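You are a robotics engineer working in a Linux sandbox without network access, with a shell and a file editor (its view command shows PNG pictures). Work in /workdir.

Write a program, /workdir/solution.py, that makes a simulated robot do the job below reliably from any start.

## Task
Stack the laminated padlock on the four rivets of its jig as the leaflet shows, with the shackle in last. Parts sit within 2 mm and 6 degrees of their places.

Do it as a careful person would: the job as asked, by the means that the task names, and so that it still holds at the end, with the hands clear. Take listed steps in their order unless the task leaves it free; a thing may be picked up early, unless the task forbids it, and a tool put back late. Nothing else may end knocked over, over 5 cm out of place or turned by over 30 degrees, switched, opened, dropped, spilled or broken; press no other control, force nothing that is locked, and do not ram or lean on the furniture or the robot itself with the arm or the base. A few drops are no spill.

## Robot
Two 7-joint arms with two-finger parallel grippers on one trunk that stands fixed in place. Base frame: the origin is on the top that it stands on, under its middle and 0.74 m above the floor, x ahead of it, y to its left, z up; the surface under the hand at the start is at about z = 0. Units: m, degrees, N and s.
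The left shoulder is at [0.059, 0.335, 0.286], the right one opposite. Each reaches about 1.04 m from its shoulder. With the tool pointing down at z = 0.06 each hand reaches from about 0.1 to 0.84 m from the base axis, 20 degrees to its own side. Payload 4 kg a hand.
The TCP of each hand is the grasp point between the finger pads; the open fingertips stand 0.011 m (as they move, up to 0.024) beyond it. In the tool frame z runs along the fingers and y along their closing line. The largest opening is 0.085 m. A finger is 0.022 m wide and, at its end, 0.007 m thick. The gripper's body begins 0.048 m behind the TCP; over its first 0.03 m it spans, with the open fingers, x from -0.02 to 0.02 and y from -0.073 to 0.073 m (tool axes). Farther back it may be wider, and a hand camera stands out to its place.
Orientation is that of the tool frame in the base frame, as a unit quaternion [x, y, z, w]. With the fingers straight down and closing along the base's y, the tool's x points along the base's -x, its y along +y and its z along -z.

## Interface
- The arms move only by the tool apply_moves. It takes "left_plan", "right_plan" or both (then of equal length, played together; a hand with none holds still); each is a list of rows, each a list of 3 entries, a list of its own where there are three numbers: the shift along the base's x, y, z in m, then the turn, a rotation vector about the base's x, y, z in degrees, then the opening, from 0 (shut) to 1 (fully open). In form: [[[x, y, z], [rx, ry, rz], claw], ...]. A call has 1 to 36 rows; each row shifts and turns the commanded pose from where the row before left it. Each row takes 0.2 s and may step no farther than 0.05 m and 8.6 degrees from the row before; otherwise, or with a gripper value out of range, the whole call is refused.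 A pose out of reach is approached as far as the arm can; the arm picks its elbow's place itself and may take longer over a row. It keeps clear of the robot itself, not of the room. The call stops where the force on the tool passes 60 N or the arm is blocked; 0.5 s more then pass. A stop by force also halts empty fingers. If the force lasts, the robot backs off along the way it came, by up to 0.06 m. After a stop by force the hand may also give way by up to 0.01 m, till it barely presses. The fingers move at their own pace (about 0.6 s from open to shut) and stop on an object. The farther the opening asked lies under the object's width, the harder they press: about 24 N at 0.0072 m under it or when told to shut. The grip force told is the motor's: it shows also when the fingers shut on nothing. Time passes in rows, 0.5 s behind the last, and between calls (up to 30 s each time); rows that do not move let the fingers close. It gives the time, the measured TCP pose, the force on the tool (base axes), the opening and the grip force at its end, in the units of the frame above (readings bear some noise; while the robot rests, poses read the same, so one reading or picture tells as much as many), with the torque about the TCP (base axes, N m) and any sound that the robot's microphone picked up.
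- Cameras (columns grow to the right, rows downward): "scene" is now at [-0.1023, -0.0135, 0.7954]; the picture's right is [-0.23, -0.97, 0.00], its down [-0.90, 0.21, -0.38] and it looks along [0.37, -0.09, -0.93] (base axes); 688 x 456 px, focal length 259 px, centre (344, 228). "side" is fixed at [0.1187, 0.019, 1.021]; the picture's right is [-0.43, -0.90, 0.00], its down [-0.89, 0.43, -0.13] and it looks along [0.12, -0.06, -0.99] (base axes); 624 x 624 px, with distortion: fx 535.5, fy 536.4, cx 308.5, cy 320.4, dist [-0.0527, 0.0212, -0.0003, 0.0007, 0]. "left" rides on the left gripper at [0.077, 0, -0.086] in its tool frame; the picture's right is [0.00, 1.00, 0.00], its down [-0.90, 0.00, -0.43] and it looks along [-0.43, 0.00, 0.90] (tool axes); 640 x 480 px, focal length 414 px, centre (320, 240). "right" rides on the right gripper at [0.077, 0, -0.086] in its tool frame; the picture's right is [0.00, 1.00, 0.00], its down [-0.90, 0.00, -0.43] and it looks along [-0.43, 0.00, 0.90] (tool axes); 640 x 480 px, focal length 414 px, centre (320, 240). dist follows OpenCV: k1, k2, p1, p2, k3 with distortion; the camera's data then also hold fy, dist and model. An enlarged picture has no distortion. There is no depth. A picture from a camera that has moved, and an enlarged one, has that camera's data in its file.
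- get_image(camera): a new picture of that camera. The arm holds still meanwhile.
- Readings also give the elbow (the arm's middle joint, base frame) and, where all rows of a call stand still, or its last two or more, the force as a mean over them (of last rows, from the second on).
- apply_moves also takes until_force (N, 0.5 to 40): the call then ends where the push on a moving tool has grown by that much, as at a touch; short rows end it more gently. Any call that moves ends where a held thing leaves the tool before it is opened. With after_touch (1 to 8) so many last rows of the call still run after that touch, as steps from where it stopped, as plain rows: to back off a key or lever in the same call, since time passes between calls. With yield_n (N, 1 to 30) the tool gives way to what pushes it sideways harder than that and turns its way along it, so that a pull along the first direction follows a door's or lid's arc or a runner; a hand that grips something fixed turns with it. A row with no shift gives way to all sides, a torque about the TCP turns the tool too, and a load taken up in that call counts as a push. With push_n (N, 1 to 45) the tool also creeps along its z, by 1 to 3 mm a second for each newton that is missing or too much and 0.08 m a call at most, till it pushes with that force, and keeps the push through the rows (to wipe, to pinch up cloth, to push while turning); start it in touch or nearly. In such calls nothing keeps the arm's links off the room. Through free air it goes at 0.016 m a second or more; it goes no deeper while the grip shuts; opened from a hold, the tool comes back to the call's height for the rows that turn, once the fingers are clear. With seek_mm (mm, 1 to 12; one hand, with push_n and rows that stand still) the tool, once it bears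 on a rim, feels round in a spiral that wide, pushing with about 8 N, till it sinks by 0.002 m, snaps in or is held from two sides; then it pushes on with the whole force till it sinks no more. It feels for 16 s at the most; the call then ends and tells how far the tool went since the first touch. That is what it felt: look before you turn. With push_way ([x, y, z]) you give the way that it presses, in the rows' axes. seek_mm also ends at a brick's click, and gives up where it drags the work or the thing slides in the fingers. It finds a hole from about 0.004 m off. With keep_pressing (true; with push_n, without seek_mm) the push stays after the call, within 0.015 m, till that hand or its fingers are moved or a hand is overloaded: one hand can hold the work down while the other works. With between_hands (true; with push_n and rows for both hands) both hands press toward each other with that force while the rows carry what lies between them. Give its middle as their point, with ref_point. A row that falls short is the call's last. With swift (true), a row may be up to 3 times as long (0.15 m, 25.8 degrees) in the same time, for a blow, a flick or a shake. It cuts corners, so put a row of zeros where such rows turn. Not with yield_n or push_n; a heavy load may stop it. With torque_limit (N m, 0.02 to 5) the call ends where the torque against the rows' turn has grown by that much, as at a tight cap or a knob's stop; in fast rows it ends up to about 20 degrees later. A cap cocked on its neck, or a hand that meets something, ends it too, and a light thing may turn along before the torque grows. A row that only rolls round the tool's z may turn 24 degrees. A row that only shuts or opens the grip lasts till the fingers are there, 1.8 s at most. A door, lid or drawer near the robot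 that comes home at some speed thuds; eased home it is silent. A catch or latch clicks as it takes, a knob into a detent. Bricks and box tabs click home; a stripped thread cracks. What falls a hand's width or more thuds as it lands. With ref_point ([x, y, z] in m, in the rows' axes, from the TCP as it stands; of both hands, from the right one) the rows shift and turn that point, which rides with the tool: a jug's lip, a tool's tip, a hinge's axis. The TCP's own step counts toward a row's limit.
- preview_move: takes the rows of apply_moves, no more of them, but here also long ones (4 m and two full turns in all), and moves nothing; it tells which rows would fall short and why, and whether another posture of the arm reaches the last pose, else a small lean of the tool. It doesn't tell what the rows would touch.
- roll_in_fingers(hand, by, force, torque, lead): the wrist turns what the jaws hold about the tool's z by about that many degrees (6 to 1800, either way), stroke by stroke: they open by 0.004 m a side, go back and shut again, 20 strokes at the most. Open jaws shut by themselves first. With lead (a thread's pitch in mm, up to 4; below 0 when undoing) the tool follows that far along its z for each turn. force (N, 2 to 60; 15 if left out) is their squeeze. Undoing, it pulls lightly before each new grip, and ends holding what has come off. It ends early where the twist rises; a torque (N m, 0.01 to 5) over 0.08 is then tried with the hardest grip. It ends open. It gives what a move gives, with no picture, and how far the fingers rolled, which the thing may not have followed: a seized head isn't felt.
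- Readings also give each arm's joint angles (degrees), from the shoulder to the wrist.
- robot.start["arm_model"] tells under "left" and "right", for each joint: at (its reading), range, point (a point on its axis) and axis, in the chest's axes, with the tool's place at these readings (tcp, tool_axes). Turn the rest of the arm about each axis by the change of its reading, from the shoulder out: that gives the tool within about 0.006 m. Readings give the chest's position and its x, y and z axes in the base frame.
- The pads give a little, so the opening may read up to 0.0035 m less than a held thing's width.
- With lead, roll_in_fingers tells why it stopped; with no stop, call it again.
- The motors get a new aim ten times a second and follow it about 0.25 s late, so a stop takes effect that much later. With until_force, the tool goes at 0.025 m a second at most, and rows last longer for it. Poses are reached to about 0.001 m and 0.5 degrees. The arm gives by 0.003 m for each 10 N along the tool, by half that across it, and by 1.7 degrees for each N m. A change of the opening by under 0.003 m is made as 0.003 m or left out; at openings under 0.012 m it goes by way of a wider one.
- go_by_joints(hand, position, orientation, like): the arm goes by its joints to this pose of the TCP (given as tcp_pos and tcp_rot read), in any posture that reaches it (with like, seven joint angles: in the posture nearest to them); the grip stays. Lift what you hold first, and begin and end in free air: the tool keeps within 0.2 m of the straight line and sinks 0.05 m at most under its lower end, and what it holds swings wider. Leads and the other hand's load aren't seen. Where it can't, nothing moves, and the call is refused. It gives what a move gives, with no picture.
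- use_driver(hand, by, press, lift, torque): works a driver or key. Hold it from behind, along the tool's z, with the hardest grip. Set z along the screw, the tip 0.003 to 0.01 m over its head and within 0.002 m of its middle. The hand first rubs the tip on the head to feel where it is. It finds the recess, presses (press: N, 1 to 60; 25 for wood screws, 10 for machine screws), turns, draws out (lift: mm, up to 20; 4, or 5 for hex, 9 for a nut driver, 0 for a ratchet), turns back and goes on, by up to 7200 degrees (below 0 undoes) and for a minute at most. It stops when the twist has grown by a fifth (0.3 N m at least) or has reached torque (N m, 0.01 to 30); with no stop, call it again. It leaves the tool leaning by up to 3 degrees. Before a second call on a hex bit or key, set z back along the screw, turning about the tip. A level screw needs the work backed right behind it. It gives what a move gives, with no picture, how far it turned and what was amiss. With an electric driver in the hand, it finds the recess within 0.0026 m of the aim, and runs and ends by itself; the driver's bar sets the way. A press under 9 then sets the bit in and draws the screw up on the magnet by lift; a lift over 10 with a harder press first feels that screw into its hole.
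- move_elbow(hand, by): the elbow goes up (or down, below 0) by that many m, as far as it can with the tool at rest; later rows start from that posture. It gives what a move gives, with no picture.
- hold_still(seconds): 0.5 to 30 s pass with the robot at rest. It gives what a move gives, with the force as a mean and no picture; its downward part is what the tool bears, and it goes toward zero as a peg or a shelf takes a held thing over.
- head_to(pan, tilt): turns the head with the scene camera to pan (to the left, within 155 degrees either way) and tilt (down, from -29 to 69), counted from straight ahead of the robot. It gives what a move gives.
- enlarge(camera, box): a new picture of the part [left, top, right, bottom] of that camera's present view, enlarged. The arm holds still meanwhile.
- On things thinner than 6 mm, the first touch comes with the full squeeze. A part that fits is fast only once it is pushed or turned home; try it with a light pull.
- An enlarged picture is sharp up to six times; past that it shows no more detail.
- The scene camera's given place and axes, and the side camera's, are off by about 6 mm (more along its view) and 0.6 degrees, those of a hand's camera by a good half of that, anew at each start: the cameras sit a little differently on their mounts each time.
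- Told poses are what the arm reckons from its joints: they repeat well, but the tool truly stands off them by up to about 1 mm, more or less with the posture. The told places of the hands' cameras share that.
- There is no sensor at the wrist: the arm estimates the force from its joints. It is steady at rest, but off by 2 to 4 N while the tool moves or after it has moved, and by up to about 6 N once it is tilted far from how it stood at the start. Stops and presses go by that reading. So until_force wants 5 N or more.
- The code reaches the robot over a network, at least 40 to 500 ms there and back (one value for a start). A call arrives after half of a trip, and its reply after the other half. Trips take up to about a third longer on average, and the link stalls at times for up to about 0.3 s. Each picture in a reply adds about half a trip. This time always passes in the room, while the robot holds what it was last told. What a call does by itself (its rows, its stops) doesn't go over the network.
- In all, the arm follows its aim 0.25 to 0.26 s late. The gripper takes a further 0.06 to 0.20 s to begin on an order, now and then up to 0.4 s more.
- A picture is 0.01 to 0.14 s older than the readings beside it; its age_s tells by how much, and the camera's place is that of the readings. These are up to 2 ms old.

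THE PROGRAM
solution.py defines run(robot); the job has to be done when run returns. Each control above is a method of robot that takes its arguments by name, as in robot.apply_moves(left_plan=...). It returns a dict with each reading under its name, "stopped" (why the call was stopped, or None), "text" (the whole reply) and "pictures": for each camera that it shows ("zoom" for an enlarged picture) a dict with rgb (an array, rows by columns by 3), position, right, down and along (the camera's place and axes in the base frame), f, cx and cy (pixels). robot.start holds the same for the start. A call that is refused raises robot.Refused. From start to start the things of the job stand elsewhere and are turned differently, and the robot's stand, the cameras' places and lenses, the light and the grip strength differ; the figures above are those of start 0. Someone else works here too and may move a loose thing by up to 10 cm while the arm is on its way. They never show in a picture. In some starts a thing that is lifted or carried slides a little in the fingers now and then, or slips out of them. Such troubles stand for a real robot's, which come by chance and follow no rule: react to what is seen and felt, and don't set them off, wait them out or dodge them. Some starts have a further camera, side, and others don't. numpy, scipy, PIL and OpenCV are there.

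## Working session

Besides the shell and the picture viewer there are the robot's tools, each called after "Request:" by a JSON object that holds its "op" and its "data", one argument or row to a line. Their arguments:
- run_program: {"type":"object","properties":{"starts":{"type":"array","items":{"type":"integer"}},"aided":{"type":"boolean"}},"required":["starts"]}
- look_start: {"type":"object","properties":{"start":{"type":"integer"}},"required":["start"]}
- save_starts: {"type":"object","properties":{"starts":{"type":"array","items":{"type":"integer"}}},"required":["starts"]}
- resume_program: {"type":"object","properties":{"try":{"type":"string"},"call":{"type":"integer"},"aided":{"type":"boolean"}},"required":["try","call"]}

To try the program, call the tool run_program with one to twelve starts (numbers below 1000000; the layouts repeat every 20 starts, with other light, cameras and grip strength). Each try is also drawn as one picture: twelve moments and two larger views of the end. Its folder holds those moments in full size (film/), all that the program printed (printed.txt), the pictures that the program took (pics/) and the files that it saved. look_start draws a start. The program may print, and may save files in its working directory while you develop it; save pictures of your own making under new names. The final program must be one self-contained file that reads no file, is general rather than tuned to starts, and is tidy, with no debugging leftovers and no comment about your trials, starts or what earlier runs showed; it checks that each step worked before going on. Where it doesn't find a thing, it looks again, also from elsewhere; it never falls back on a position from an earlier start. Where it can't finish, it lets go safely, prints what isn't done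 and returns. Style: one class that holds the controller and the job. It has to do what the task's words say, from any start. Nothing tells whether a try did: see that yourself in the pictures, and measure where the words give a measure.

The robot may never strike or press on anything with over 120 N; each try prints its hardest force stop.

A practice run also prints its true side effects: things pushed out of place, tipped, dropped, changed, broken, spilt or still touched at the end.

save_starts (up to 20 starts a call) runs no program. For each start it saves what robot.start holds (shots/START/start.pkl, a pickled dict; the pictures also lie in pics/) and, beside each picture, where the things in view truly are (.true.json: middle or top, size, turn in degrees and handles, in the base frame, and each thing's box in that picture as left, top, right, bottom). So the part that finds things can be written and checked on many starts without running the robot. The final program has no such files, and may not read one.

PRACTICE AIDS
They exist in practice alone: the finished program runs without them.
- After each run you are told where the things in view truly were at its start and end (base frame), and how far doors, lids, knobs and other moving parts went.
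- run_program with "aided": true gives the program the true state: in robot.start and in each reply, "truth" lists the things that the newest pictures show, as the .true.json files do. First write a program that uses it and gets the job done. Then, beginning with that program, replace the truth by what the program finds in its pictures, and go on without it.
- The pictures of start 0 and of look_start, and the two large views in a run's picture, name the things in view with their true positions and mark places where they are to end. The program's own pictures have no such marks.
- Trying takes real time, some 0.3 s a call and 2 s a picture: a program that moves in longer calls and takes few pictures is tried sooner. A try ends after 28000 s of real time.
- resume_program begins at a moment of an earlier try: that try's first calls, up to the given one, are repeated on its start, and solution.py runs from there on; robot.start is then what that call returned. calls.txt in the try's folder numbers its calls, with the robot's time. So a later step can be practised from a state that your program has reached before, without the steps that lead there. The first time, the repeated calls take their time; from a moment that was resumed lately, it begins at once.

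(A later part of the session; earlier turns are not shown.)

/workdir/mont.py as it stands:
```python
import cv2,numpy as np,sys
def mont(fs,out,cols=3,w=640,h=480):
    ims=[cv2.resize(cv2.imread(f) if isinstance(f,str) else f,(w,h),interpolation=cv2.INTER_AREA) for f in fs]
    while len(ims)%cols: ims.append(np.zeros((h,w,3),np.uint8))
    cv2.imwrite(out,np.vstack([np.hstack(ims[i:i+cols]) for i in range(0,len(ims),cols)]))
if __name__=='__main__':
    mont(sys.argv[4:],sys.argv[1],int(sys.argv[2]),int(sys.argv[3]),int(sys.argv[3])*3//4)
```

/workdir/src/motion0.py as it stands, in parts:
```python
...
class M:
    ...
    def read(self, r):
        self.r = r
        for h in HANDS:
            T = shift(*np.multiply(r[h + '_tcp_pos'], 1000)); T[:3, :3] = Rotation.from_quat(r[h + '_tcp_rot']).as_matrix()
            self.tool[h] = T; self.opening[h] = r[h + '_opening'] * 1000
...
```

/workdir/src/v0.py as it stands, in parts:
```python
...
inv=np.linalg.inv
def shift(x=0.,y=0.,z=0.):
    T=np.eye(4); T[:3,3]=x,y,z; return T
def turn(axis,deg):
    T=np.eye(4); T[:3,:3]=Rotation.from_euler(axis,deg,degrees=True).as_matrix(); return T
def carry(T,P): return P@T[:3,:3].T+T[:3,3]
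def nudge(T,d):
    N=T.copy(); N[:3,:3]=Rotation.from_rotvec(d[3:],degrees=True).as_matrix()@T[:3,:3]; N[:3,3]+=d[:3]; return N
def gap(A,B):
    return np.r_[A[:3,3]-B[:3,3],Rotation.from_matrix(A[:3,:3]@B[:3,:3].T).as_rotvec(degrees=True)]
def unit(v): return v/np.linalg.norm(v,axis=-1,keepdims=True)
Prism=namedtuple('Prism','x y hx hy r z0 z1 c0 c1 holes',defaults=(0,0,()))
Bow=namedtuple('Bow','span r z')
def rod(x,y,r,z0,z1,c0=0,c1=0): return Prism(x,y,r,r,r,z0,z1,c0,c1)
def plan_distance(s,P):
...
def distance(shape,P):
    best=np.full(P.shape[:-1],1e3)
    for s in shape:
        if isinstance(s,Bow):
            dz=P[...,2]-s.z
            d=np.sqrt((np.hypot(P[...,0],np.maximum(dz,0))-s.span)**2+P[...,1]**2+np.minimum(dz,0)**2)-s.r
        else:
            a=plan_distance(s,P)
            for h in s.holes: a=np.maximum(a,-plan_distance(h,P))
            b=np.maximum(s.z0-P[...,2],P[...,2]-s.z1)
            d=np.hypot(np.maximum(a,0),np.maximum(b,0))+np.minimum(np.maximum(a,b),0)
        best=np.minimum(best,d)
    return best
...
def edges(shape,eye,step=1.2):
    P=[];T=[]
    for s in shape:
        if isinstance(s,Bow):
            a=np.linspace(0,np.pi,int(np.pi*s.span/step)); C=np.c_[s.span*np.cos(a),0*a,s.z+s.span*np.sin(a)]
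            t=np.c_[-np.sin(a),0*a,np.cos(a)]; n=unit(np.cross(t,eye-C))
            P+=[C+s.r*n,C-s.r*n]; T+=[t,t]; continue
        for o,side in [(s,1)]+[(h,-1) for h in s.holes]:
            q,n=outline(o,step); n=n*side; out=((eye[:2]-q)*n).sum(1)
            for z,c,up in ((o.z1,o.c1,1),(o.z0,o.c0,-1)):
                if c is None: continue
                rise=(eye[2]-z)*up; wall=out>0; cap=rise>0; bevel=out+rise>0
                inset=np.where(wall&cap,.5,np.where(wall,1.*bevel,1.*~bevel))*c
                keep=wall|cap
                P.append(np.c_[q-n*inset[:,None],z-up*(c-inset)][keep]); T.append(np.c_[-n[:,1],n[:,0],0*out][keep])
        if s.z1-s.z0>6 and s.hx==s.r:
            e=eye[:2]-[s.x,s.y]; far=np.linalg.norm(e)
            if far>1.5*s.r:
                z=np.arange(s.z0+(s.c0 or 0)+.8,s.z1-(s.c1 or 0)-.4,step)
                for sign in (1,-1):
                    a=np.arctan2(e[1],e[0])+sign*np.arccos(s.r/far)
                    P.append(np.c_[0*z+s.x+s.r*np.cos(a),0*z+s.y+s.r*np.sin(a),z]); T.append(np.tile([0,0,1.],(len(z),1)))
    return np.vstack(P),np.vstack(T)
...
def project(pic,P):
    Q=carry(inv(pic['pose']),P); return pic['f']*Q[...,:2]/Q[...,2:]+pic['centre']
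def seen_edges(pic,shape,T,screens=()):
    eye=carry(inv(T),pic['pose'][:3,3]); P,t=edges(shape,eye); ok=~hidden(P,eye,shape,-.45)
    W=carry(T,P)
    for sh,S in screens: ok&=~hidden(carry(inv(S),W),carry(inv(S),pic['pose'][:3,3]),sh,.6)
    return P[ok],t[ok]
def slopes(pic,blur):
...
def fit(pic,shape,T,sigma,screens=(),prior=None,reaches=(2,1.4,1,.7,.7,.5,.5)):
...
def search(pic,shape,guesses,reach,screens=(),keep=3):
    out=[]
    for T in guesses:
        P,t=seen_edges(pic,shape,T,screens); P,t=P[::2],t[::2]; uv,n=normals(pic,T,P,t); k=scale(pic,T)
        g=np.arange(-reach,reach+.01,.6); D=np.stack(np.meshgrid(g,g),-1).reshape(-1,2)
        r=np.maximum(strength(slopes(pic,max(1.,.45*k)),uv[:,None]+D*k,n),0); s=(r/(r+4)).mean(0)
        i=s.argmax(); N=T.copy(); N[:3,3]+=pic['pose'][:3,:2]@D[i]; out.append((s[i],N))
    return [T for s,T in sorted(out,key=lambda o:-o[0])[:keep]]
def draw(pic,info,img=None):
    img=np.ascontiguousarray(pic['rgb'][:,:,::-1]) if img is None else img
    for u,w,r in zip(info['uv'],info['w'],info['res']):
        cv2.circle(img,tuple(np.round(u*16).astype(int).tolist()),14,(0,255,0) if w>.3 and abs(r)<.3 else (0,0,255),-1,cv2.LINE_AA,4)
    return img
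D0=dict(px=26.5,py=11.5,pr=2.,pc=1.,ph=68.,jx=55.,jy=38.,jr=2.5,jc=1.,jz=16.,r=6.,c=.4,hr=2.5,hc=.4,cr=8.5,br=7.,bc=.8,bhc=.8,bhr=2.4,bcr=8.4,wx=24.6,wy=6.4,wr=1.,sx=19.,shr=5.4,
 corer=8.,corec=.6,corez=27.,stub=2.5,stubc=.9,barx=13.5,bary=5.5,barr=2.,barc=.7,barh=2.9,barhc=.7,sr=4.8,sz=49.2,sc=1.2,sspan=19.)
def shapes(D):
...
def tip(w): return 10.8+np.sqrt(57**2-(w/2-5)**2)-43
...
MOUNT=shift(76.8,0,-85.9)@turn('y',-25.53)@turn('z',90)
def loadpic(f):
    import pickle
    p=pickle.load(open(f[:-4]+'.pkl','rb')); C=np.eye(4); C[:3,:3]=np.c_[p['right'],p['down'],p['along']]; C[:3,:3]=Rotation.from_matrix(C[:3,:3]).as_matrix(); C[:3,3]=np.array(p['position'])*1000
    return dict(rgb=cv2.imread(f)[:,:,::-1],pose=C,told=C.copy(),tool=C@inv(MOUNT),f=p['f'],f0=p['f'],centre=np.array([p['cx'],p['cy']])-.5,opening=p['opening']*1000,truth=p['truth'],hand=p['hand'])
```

Request:
{"op": "run_program", "data": {
  "starts": [25,58,44],
  "aided": true
}}

```text
start 25: the program ran to its end; ended at 73 s after 22 calls; force stops 0; side effects: none; picture: runs/014_start25/film.png
truly, at the start (base frame, m): blue bumper middle [0.23, -0.321, 0.021], turned -88.0 degrees; silver body plate middle [0.241, 0.013, 0.019], turned -82.0 degrees; silver body plate middle [0.371, 0.125, 0.019], turned -82.0 degrees; silver body plate middle [0.216, 0.199, 0.019], turned -82.0 degrees; silver body plate middle [0.312, 0.022, 0.019], turned -82.0 degrees; silver body plate middle [0.3, 0.116, 0.019], turned -82.0 degrees; black window plate middle [0.383, 0.032, 0.019], turned -82.0 degrees; black window plate middle [0.287, 0.209, 0.019], turned -82.0 degrees; black window plate middle [0.302, -0.319, 0.019], turned -89.0 degrees; gold top plate middle [0.228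, 0.106, 0.019], turned -82.0 degrees; gold top plate middle [0.358, 0.218, 0.019], turned -82.0 degrees; brass lock core middle [0.454, -0.465, 0.017], turned 62.0 degrees; red locking bar middle [0.265, -0.402, 0.015], turned -79.0 degrees; loose shackle middle [0.375, -0.353, 0.045], turned -88.0 degrees; laminated padlock leaflet middle [0.564, -0.089, 0.133], turned -86.0 degrees; rivet jig middle [0.335, -0.13, 0.034], turned -90.0 degrees
truly, at the end (base frame, m): blue bumper middle [0.23, -0.321, 0.021], turned -88.0 degrees; silver body plate middle [0.241, 0.013, 0.019], turned -82.0 degrees; silver body plate middle [0.371, 0.125, 0.019], turned -82.0 degrees; silver body plate middle [0.216, 0.199, 0.019], turned -82.0 degrees; silver body plate middle [0.312, 0.022, 0.019], turned -82.0 degrees; silver body plate middle [0.3, 0.116, 0.019], turned -82.0 degrees; black window plate middle [0.383, 0.032, 0.019], turned -82.0 degrees; black window plate middle [0.287, 0.209, 0.019], turned -82.0 degrees; black window plate middle [0.302, -0.319, 0.019], turned -89.0 degrees; gold top plate middle [0.228, 0.106, 0.019], turned -82.0 degrees; gold top plate middle [0.358, 0.218, 0.019], turned -82.0 degrees; brass lock core middle [0.454, -0.465, 0.017], turned 62.0 degrees; red locking bar middle [0.265, -0.402, 0.015], turned -79.0 degrees; loose shackle middle [0.375, -0.353, 0.045], turned -88.0 degrees; padlock parts board middle [0.303, -0.355, 0.012], turned -88.0 degrees
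l start [ 43.  20.  -5.  78.   2.  82. 132.] [ 46.  20.   0.  77.   0.  83. 134.] [170. 236. 681.] 2.4
None [ 0.  5. -0.  1. -2. -2.]
l joints [-13.  18.  -1.  85.  -9. 101. 158.] [-12.  18.   0.  85. -10. 101. 157.] [183. 365. 687.] 5.7
l view2 [ 18.  30. -17.  67.  -6. 105. 144.] [ 28.  29.   0.  67. -12. 106. 151.] [261. 270. 651.] 8.5
l park [-32.  16.  23. 123.  -9.  43. 131.] [-50.  15.   0. 123.   0.  42. 120.] [155. 395. 690.] 13.8
r start [ -76.   23.  -24.   75.    9.   84. -127.] [ -60.   21.    0.   76.   -0.   83. -120.] [  94. -491.  673.] 13.8
None [-4. -3. -4.  2.  1. -1.]
r joints [-15.  18.  -3.  84.  -9. 101. 157.] [-12.  18.   0.  85. -10. 101. 157.] [ 184. -369.  686.] 28.9
r view2 [ 18.  30. -17.  67.  -6. 105. 145.] [ 28.  29.   0.  67. -12. 106. 151.] [ 260. -270.  651.] 31.7
r 330,-50,0 [ 35.  28. -14. 114.  10.  40. 125.] [ 46.  27.   0. 113.  -0.  40. 134.] [ 221. -223.  660.] 34.0
r 300,-200,-180 [ 51.  18.  28. 135. -18.  30.  -8.] [ 29.  18.   0. 134.  -0.  28. -29.] [ 151. -229.  684.] 40.0
r 330,-50,-180 [ 65.  28.  26. 114. -18.  42. -28.] [ 46.  27.   0. 113.  -0.  40. -46.] [ 150. -152.  656.] 41.7
r 330,-300,-180 [ 33.  17.  32. 135. -17.  32.  13.] [  7.  16.   0. 134.   0.  30.  -8.] [ 169. -268.  688.] 45.0
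r 330,-50,-90 [ 50.  27.   5. 114.  -4.  40.  48.] [ 46.  27.   0. 113.  -0.  40.  44.] [ 187. -189.  661.] 49.1
r 400,-400,-270 [ 27.  30.  54. 123. -36.  44. -40.] [-11.  23.   0. 121.  -0.  36. -79.] [ 256. -238.  647.] 55.1
r 330,-50,0 [ 34.  28. -16. 113.  11.  40. 123.] [ 46.  27.   0. 113.   0.  40. 133.] [ 224. -224.  658.] 63.6
r 250,200,0 [ 62.  47. -14.  77.  12.  58. 101.] [ 70.  46.   0.  77.   0.  58. 109.] [206. -62. 575.] 66.2
r 330,-50,0 [ 33.  28. -17. 113.  12.  40. 122.] [ 46.  27.   0. 113.   0.  40. 134.] [ 226. -227.  659.] 68.7
r park [-34.  15.  20. 123.  -8.  43. 130.] [-50.  15.   0. 123.  -1.  42. 121.] [ 150. -399.  691.] 73.2

start 58: the program ran to its end; ended at 74 s after 22 calls; force stops 0; side effects: none; picture: runs/014_start58/film.png
truly, at the start (base frame, m): blue bumper middle [0.182, -0.314, 0.021], turned -88.0 degrees; silver body plate middle [0.167, 0.011, 0.019], turned -99.0 degrees; silver body plate middle [0.325, 0.08, 0.019], turned -99.0 degrees; silver body plate middle [0.198, 0.196, 0.019], turned -99.0 degrees; silver body plate middle [0.239, -0.001, 0.019], turned -99.0 degrees; silver body plate middle [0.254, 0.092, 0.019], turned -99.0 degrees; black window plate middle [0.31, -0.012, 0.019], turned -99.0 degrees; black window plate middle [0.269, 0.185, 0.019], turned -99.0 degrees; black window plate middle [0.254, -0.311, 0.019], turned -88.0 degrees; gold top plate middle [0.182, 0.103, 0.019], turned -99.0 degrees; gold top plate middle [0.34, 0.173, 0.019], turned -99.0 degrees; brass lock core middle [0.436, -0.43, 0.017], turned 130.0 degrees; red locking bar middle [0.257, -0.398, 0.015], turned -88.0 degrees; loose shackle middle [0.327, -0.343, 0.045], turned -88.0 degrees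; laminated padlock leaflet middle [0.521, -0.131, 0.133], turned -88.0 degrees; padlock parts board middle [0.255, -0.346, 0.012], turned -88.0 degrees
truly, at the end (base frame, m): blue bumper middle [0.182, -0.314, 0.021], turned -88.0 degrees; silver body plate middle [0.167, 0.011, 0.019], turned -99.0 degrees; silver body plate middle [0.325, 0.08, 0.019], turned -99.0 degrees; silver body plate middle [0.198, 0.196, 0.019], turned -99.0 degrees; silver body plate middle [0.239, -0.001, 0.019], turned -99.0 degrees; silver body plate middle [0.254, 0.092, 0.019], turned -99.0 degrees; black window plate middle [0.31, -0.012, 0.019], turned -99.0 degrees; black window plate middle [0.269, 0.185, 0.019], turned -99.0 degrees; black window plate middle [0.254, -0.311, 0.019], turned -88.0 degrees; gold top plate middle [0.182, 0.103, 0.019], turned -99.0 degrees; gold top plate middle [0.34, 0.173, 0.019], turned -99.0 degrees; brass lock core middle [0.436, -0.43, 0.017], turned 130.0 degrees; red locking bar middle [0.257, -0.398, 0.015], turned -88.0 degrees; loose shackle middle [0.327, -0.343, 0.045], turned -88.0 degrees; padlock parts board middle [0.255, -0.346, 0.012], turned -88.0 degrees
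l start [ 33.  43.  -9.  39.   6.  98. 142.] [ 36.  43.   0.  39.  -0.  99. 144.] [303. 179. 594.] 1.5
None [-8. -0.  4. -1. -3. -1.]
l joints [-14.  18.  -1.  85.  -9. 101. 158.] [-12.  17.   0.  85. -10. 101. 158.] [182. 365. 687.] 4.3
l view2 [ 19.  30. -16.  67.  -6. 105. 145.] [ 28.  29.   0.  67. -12. 106. 151.] [258. 267. 652.] 7.0
l park [-32.  15.  22. 123.  -9.  43. 131.] [-50.  15.   0. 123.  -0.  42. 120.] [153. 396. 691.] 12.2
r start [  35.   23.   72.   87.  -22.   85. -143.] [ -13.   13.    0.   86.   -0.   81. -167.] [ 203. -241.  672.] 12.2
None [ 2. -5. -3.  1. -2. -1.]
r joints [-14.  18.  -1.  85.  -9. 101. 158.] [-12.  18.   0.  85. -10. 101. 157.] [ 184. -366.  686.] 28.0
r view2 [ 19.  30. -16.  67.  -6. 105. 145.] [ 28.  29.   0.  67. -12. 106. 151.] [ 259. -267.  651.] 30.7
r 330,-50,0 [ 36.  28. -13. 113.   9.  40. 125.] [ 46.  27.   0. 113.  -0.  40. 134.] [ 219. -220.  659.] 32.9
r 300,-200,-180 [ 50.  18.  28. 136. -17.  29.  -9.] [ 29.  17.   0. 134.  -0.  28. -29.] [ 150. -231.  685.] 38.9
r 330,-50,-180 [ 65.  28.  26. 114. -18.  41. -28.] [ 46.  27.   0. 113.   0.  39. -46.] [ 151. -153.  656.] 40.8
r 330,-300,-180 [ 32.  17.  31. 135. -17.  32.  13.] [  7.  16.   0. 134.  -0.  30.  -7.] [ 170. -270.  688.] 44.1
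r 330,-50,-90 [ 51.  27.   6. 114.  -4.  40.  48.] [ 47.  27.   0. 113.   0.  40.  43.] [ 184. -187.  661.] 48.2
r 400,-400,-270 [ 27.  30.  54. 123. -35.  44. -41.] [-11.  23.   0. 121.   0.  36. -79.] [ 255. -240.  648.] 54.3
r 330,-50,0 [ 34.  28. -16. 113.  12.  40. 122.] [ 46.  27.   0. 113.   0.  40. 133.] [ 226. -226.  658.] 62.8
r 250,200,0 [ 62.  46. -15.  77.  13.  58. 100.] [ 70.  46.   0.  77.  -0.  57. 110.] [208. -64. 577.] 65.9
r 330,-50,0 [ 34.  28. -16. 113.  12.  40. 122.] [ 46.  27.   0. 113.  -0.  40. 133.] [ 225. -225.  658.] 69.0
r park [-34.  15.  21. 123.  -8.  43. 130.] [-50.  15.   0. 123.  -0.  42. 121.] [ 150. -397.  691.] 73.5

start 44: the program ran to its end; ended at 64 s after 22 calls; force stops 0; side effects: none; picture: runs/014_start44/film.png
truly, at the start (base frame, m): blue bumper middle [0.233, -0.141, 0.021], turned -93.0 degrees; silver body plate middle [0.25, 0.132, 0.019], turned -86.0 degrees; silver body plate middle [0.386, 0.237, 0.019], turned -86.0 degrees; silver body plate middle [0.235, 0.32, 0.019], turned -86.0 degrees; silver body plate middle [0.322, 0.138, 0.019], turned -86.0 degrees; silver body plate middle [0.314, 0.231, 0.019], turned -86.0 degrees; black window plate middle [0.393, 0.143, 0.019], turned -86.0 degrees; black window plate middle [0.307, 0.325, 0.019], turned -86.0 degrees; black window plate middle [0.305, -0.145, 0.019], turned -93.0 degrees; gold top plate middle [0.243, 0.226, 0.019], turned -86.0 degrees; gold top plate middle [0.379, 0.331, 0.019], turned -86.0 degrees; brass lock core middle [0.202, -0.264, 0.026], turned 86.0 degrees; red locking bar middle [0.3, -0.233, 0.015], turned -93.0 degrees; loose shackle middle [0.374, -0.185, 0.045], turned -93.0 degrees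; laminated padlock leaflet middle [0.569, 0.035, 0.133], turned -92.0 degrees; rivet jig middle [0.335, 0.02, 0.034], turned -90.0 degrees
truly, at the end (base frame, m): blue bumper middle [0.233, -0.141, 0.021], turned -93.0 degrees; silver body plate middle [0.25, 0.132, 0.019], turned -86.0 degrees; silver body plate middle [0.386, 0.237, 0.019], turned -86.0 degrees; silver body plate middle [0.235, 0.32, 0.019], turned -86.0 degrees; silver body plate middle [0.322, 0.138, 0.019], turned -86.0 degrees; silver body plate middle [0.314, 0.231, 0.019], turned -86.0 degrees; black window plate middle [0.393, 0.143, 0.019], turned -86.0 degrees; black window plate middle [0.307, 0.325, 0.019], turned -86.0 degrees; black window plate middle [0.305, -0.145, 0.019], turned -93.0 degrees; gold top plate middle [0.243, 0.226, 0.019], turned -86.0 degrees; gold top plate middle [0.379, 0.331, 0.019], turned -86.0 degrees; brass lock core middle [0.202, -0.264, 0.026], turned 86.0 degrees; red locking bar middle [0.3, -0.233, 0.015], turned -93.0 degrees; loose shackle middle [0.374, -0.185, 0.045], turned -93.0 degrees; plate board middle [0.314, 0.231, 0.009], turned -86.0 degrees; padlock parts board middle [0.303, -0.181, 0.012], turned -93.0 degrees
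l start [-38.  25. -68.  84.  23.  86. 150.] [  7.  13.   0.  86.  -0.  81. 173.] [193. 445. 668.] 1.9
None [ 2.  3.  1.  1.  1. -2.]
l joints [-14.  18.  -2.  84.  -9. 101. 157.] [-12.  18.   0.  84. -10. 101. 157.] [184. 366. 686.] 5.8
l view2 [ 19.  30. -16.  67.  -6. 105. 145.] [ 28.  29.   0.  67. -12. 106. 151.] [259. 268. 651.] 9.1
l park [-30.  15.  25. 123.  -9.  43. 131.] [-50.  15.   0. 123.   0.  42. 120.] [156. 392. 691.] 15.0
r start [ 12.  23. -30.  76.  11.  83. 139.] [ 32.  20.   0.  77.  -0.  83. 148.] [ 220. -303.  674.] 15.0
None [-7.  0.  4. -1. -3.  0.]
r joints [-14.  18.  -2.  85.  -9. 101. 157.] [-12.  18.   0.  85. -10. 101. 157.] [ 182. -366.  687.] 17.3
r view2 [ 19.  30. -16.  67.  -6. 105. 145.] [ 28.  29.   0.  67. -12. 106. 151.] [ 260. -268.  651.] 20.6
r 330,-50,0 [ 36.  28. -13. 114.   9.  40. 125.] [ 46.  27.   0. 113.  -0.  40. 134.] [ 220. -221.  660.] 23.5
r 300,-200,-180 [ 50.  18.  27. 135. -17.  30. -10.] [ 29.  18.   0. 134.   0.  29. -30.] [ 151. -230.  684.] 29.7
r 330,-50,-180 [ 64.  28.  25. 114. -17.  42. -28.] [ 46.  27.   0. 113.   0.  40. -47.] [ 151. -153.  656.] 31.7
r 330,-300,-180 [ 31.  17.  31. 135. -16.  32.  13.] [  7.  16.   0. 134.  -0.  30.  -6.] [ 169. -272.  688.] 34.5
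r 330,-50,-90 [ 51.  27.   6. 114.  -4.  40.  48.] [ 46.  27.   0. 113.   0.  40.  43.] [ 184. -187.  662.] 38.1
r 400,-400,-270 [ 28.  30.  55. 123. -36.  44. -40.] [-11.  23.   0. 121.   0.  36. -79.] [ 256. -235.  646.] 44.5
r 330,-50,0 [ 34.  28. -16. 113.  11.  41. 123.] [ 46.  27.   0. 113.  -0.  40. 134.] [ 225. -224.  658.] 53.5
r 250,200,0 [ 62.  47. -15.  77.  13.  58. 100.] [ 70.  46.   0.  77.  -0.  57. 110.] [209. -63. 575.] 56.3
r 330,-50,0 [ 34.  28. -16. 113.  12.  40. 123.] [ 46.  27.   0. 113.   0.  40. 134.] [ 225. -226.  659.] 58.9
r park [-34.  15.  20. 123.  -8.  43. 129.] [-50.  15.   0. 123.   0.  42. 120.] [ 151. -397.  691.] 63.8
```

```bash
cd /workdir && ls runs/013_start24 | grep png | tr '\n' ' '; python3 mont.py pics/m.png 3 640 runs/013_start24/001_fz.png runs/013_start24/005_fz.png runs/013_start24/007_jig.png runs/013_start24/009_jig.png runs/013_start24/011_jig.png runs/013_start24/017_loose.png
```

```text
000_survey.png 001_fz.png 002_fz.png 003_survey.png 004_fz.png 005_fz.png 006_survey.png 007_jig.png 008_fing.png 009_jig.png 010_fing.png 011_jig.png 012_fing.png 013_jig.png 014_fing.png 015_jig.png 016_fing.png 017_loose.png 018_loose.png 019_loose.png 020_loose.png 021_red.png 022_red.png 023_red.png 024_red.png 025_blue.png 026_blue.png 027_blue.png 028_blue.png film.png 
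```

View /workdir/pics/m.png

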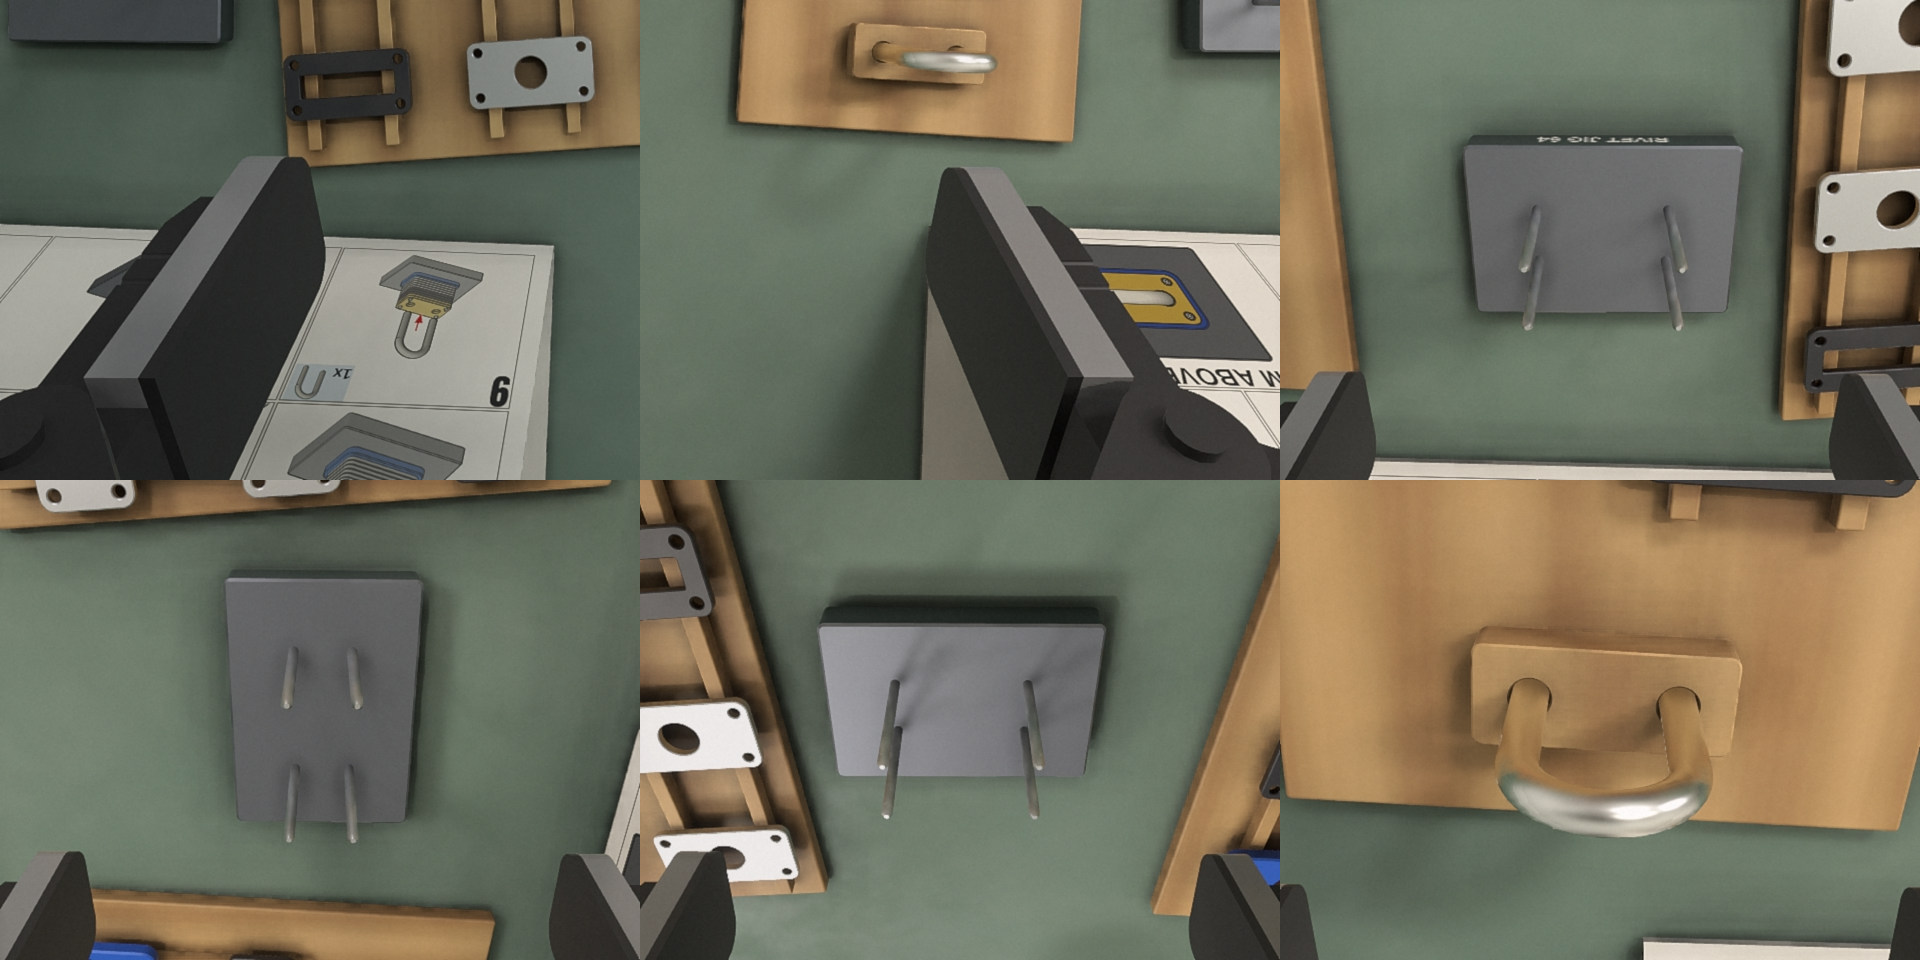

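```bash
cd /workdir && python3 - <<'EOF'
s=open('src/v0.py').read()
s=s.replace("inset=np.where(wall&cap,.5,np.where(wall,1.*bevel,1.*~bevel))*c","inset=np.where(wall&cap,0,np.where(wall,1.*bevel,1.*~bevel))*c")
s=s.replace("Bow=namedtuple('Bow','span r z')","Bow=namedtuple('Bow','span r z')\nLine=namedtuple('Line','a b n')")
s=s.replace("""    for s in shape:
        if isinstance(s,Bow):
            dz=""","""    for s in shape:
        if isinstance(s,Line): continue
        if isinstance(s,Bow):
            dz=""")
s=s.replace("""    for s in shape:
        if isinstance(s,Bow):
            a=np.linspace""","""    for s in shape:
        if isinstance(s,Line):
            P.append(np.linspace(s.a,s.b,s.n)); T.append(np.tile(unit(np.subtract(s.b,s.a)),(s.n,1))); continue
        if isinstance(s,Bow):
            a=np.linspace""")
s=s.replace("""    return P[ok],t[ok]""","""    pic['ok']=ok; pic['eye']=eye
    return P[ok],t[ok]""")
s+='''
PD=dict(x=11.,face=1.3,thick=7.5,length=37.5,nose=.6,end=0.,inner=0.)
def pads(w,D=PD):
    g=type('g',(),D); z=tip(w); L=[]
    for s in (1,-1):
        a,b,c=s*(w/2+g.inner),s*(w/2+g.face),s*(w/2+g.thick); b2,c2=s*(w/2+2.2),s*(w/2+6.5)
        L+=[Line((-g.x,a,z-30),(-g.x,a,z-6),20),Line((-6,a,z+g.end),(6,a,z+g.end),14),Line((g.x,b,z-35),(g.x,b,z-6),20),Line((g.x,c,z-35),(g.x,c,z-6),20),
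            Line((g.x,b2,z-g.length),(g.x,c2,z-g.length),10),Line((9,b2,z-g.nose),(9,c2,z-g.nose),10)]
    return L
'''
open('src/v1.py','w').write(s)
EOF
cat > t2.py <<'EOF'
import sys,glob; sys.path.insert(0,'src')
from v1 import *; import mont
from scipy.optimize import least_squares
np.set_printoptions(precision=2,suppress=True,linewidth=200)
S=shapes(D0); ims=[]
for run,jy in (('40',-80),('24',20),('27',-80),('35',-80)):
    obs=[]
    for f in sorted(glob.glob(f'runs/013_start{run}/0*_jig.png')):
        p=loadpic(f); T=shift(335,jy,0)@turn('z',90)
        G=search(p,S['jig'],[T,shift(z=6)@T,shift(z=-6)@T],10,(),1)[0]
        F,sc,info=fit(p,S['jig'],G,[10,10,10,2,2,2],reaches=(3,2,1.4,1,1,.7,.7)); 
        ok=(info['w']>.3)&(abs(info['res'])<.6)
        obs.append((p,info['P'][ok],(info['uv']+info['n']*(info['off']*info['k'])[:,None])[ok],info['n'][ok],info['k']))
        if run=='24': ims.append(draw(p,info))
        print('   ',gap(F,T),round(sc,2))
    for usef in (0,1):
        def res(x):
            M=nudge(MOUNT,x[:6]); J=nudge(T,x[6:12]); out=[]
            for p,P,uv,n,k in obs:
                q=dict(pose=p['tool']@M,f=p['f0']*(1+usef*x[12]/100),centre=p['centre'])
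                out.append(((project(q,carry(J,P))-uv)*n).sum(1)/k)
            return np.r_[np.concatenate(out),x[12]*.01,x[8]*10,x[9:11]*100]
        r=least_squares(res,np.zeros(13),loss='soft_l1',f_scale=.3); print(run,'multi',r.x,np.std(r.fun))
    for f in sorted(glob.glob(f'runs/013_start{run}/0*_fing.png'))[:3]:
        p=loadpic(f); p['pose']=MOUNT.copy(); sh=pads(p['opening'])
        G=search(p,sh,[shift(z=z) for z in (-6,-3,0,3,6)],8,(),1)[0]
        F,sc,info=fit(p,sh,G,[10,10,10,1,1,1],prior=np.eye(4)); print(run,'pads ',gap(inv(F)@MOUNT,MOUNT),round(sc,2),np.sqrt(np.diag(inv(info['H']))))
    if run=='24': ims.append(draw(p,info))
mont.mont(ims,'pics/m.png',3,640,480)
EOF
python3 t2.py
```

```text
    [ 2.69 -0.02 -7.55 -0.34 -0.65  0.24] 0.62
    [ 0.47 -2.95 -8.68 -2.07  0.01  0.38] 0.57
    [-2.7   0.49 -5.54  0.24  0.26  0.19] 0.62
    [  0.77  -0.56 -12.31  -0.88  -0.31   0.32] 0.52
    [ 0.16  0.44 -8.14 -0.2  -0.05  0.23] 0.54
40 multi [ 1.63  0.18 -7.27 -0.09  0.15  0.31  0.34  0.32 -0.24 -0.    0.   -0.01  0.  ] 0.38282076207452304
40 multi [-1.47  0.34 -0.59 -0.08  0.13  0.36  0.35  0.31 -0.09 -0.01  0.   -0.05 -2.7 ] 0.35925348981648336
40 pads  [ 1.57  0.18 -5.08 -0.02  0.01  0.37] 0.72 [0.09 0.08 0.13 0.2  0.22 0.21]
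40 pads  [ 1.93 -0.51 -4.91 -0.22 -0.22  0.14] 0.73 [0.09 0.08 0.13 0.21 0.23 0.22]
40 pads  [ 1.26 -0.26 -5.4  -0.14  0.28  0.22] 0.72 [0.1  0.09 0.14 0.21 0.23 0.21]
    [ 3.97  1.29 -1.89  0.26 -0.38 -0.  ] 0.61
    [ 0.81 -4.41 -3.72 -1.21 -0.17 -0.02] 0.58
    [-4.45 -1.01 -0.63 -0.2   0.5   0.02] 0.63
    [ 0.93 -3.   -6.77 -0.02 -0.3  -0.08] 0.5
    [ 3.18  1.12 -3.55 -0.18  0.29 -0.3 ] 0.54
24 multi [ 4.94 -1.05 -0.58  0.16 -0.22 -0.35 -0.25  0.16 -0.86  0.   -0.    0.24  0.  ] 0.38176299801647184
24 multi [ 2.37 -0.88  4.63  0.16 -0.21 -0.27 -0.25  0.16 -0.78  0.   -0.    0.15 -2.15] 0.359422719483145
24 pads  [ 3.66 -0.29  0.32  0.21  0.08 -0.13] 0.72 [0.09 0.08 0.13 0.18 0.25 0.22]
24 pads  [ 3.88 -0.73  0.56  0.09 -0.13 -0.28] 0.73 [0.09 0.08 0.12 0.18 0.24 0.21]
24 pads  [ 3.59 -0.3   0.38  0.19  0.08 -0.13] 0.74 [0.09 0.07 0.12 0.18 0.22 0.2 ]
    [-5.42  1.5   1.69  0.02 -0.93  0.36] 0.66
    [ 1.42  6.44  1.15 -1.31  0.01  0.21] 0.58
    [ 7.25 -0.44  1.24 -0.07  0.12  0.54] 0.65
    [ 1.81  5.25 -1.18 -1.08 -0.06  0.22] 0.52
    [-4.29  1.42  3.58  0.34  0.05  0.04] 0.54
27 multi [-5.17  0.07  3.27 -0.01 -0.28  0.52  0.51  0.55 -0.77 -0.   -0.   -0.28  0.  ] 0.41378564441842
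27 multi [-8.05 -0.06  9.16 -0.01 -0.26  0.48  0.51  0.54 -0.69 -0.    0.   -0.23 -2.52] 0.39654429503667465
27 pads  [-5.56 -0.36  4.25 -0.02 -0.13  0.36] 0.74 [0.08 0.08 0.12 0.2  0.23 0.21]
27 pads  [-5.29 -0.23  4.39 -0.01 -0.33  0.42] 0.72 [0.09 0.09 0.13 0.21 0.25 0.23]
27 pads  [-5.64 -0.42  4.11 -0.06 -0.02  0.34] 0.73 [0.09 0.09 0.12 0.2  0.23 0.21]
    [ 1.19  3.07 -5.24 -0.02 -0.74  0.32] 0.62
    [ 3.44 -1.56 -6.63 -1.49 -0.3   0.26] 0.54
    [-1.95 -2.9  -4.77 -0.45  0.64  0.38] 0.61
    [ 4.14  0.03 -9.16 -0.91 -0.93  0.38] 0.51
    [-0.16  3.62 -8.26  0.51 -0.56  0.24] 0.57
35 multi [ 0.01 -2.02 -6.04  0.25  0.26 -0.06  0.22  0.28 -0.18 -0.03 -0.    0.38  0.  ] 0.36179545649103867
35 multi [-2.21 -1.84 -1.03  0.24  0.23  0.05  0.22  0.24 -0.09 -0.09 -0.    0.28 -2.  ] 0.3784032555547087
35 pads  [-0.6  -1.83 -3.14  0.19  0.23  0.18] 0.73 [0.08 0.08 0.13 0.19 0.23 0.2 ]
35 pads  [-0.58 -1.99 -3.12  0.14  0.21  0.12] 0.72 [0.09 0.08 0.13 0.2  0.26 0.22]
35 pads  [-0.59 -2.01 -3.16  0.13  0.24  0.12] 0.74 [0.09 0.08 0.13 0.2  0.25 0.22]
```

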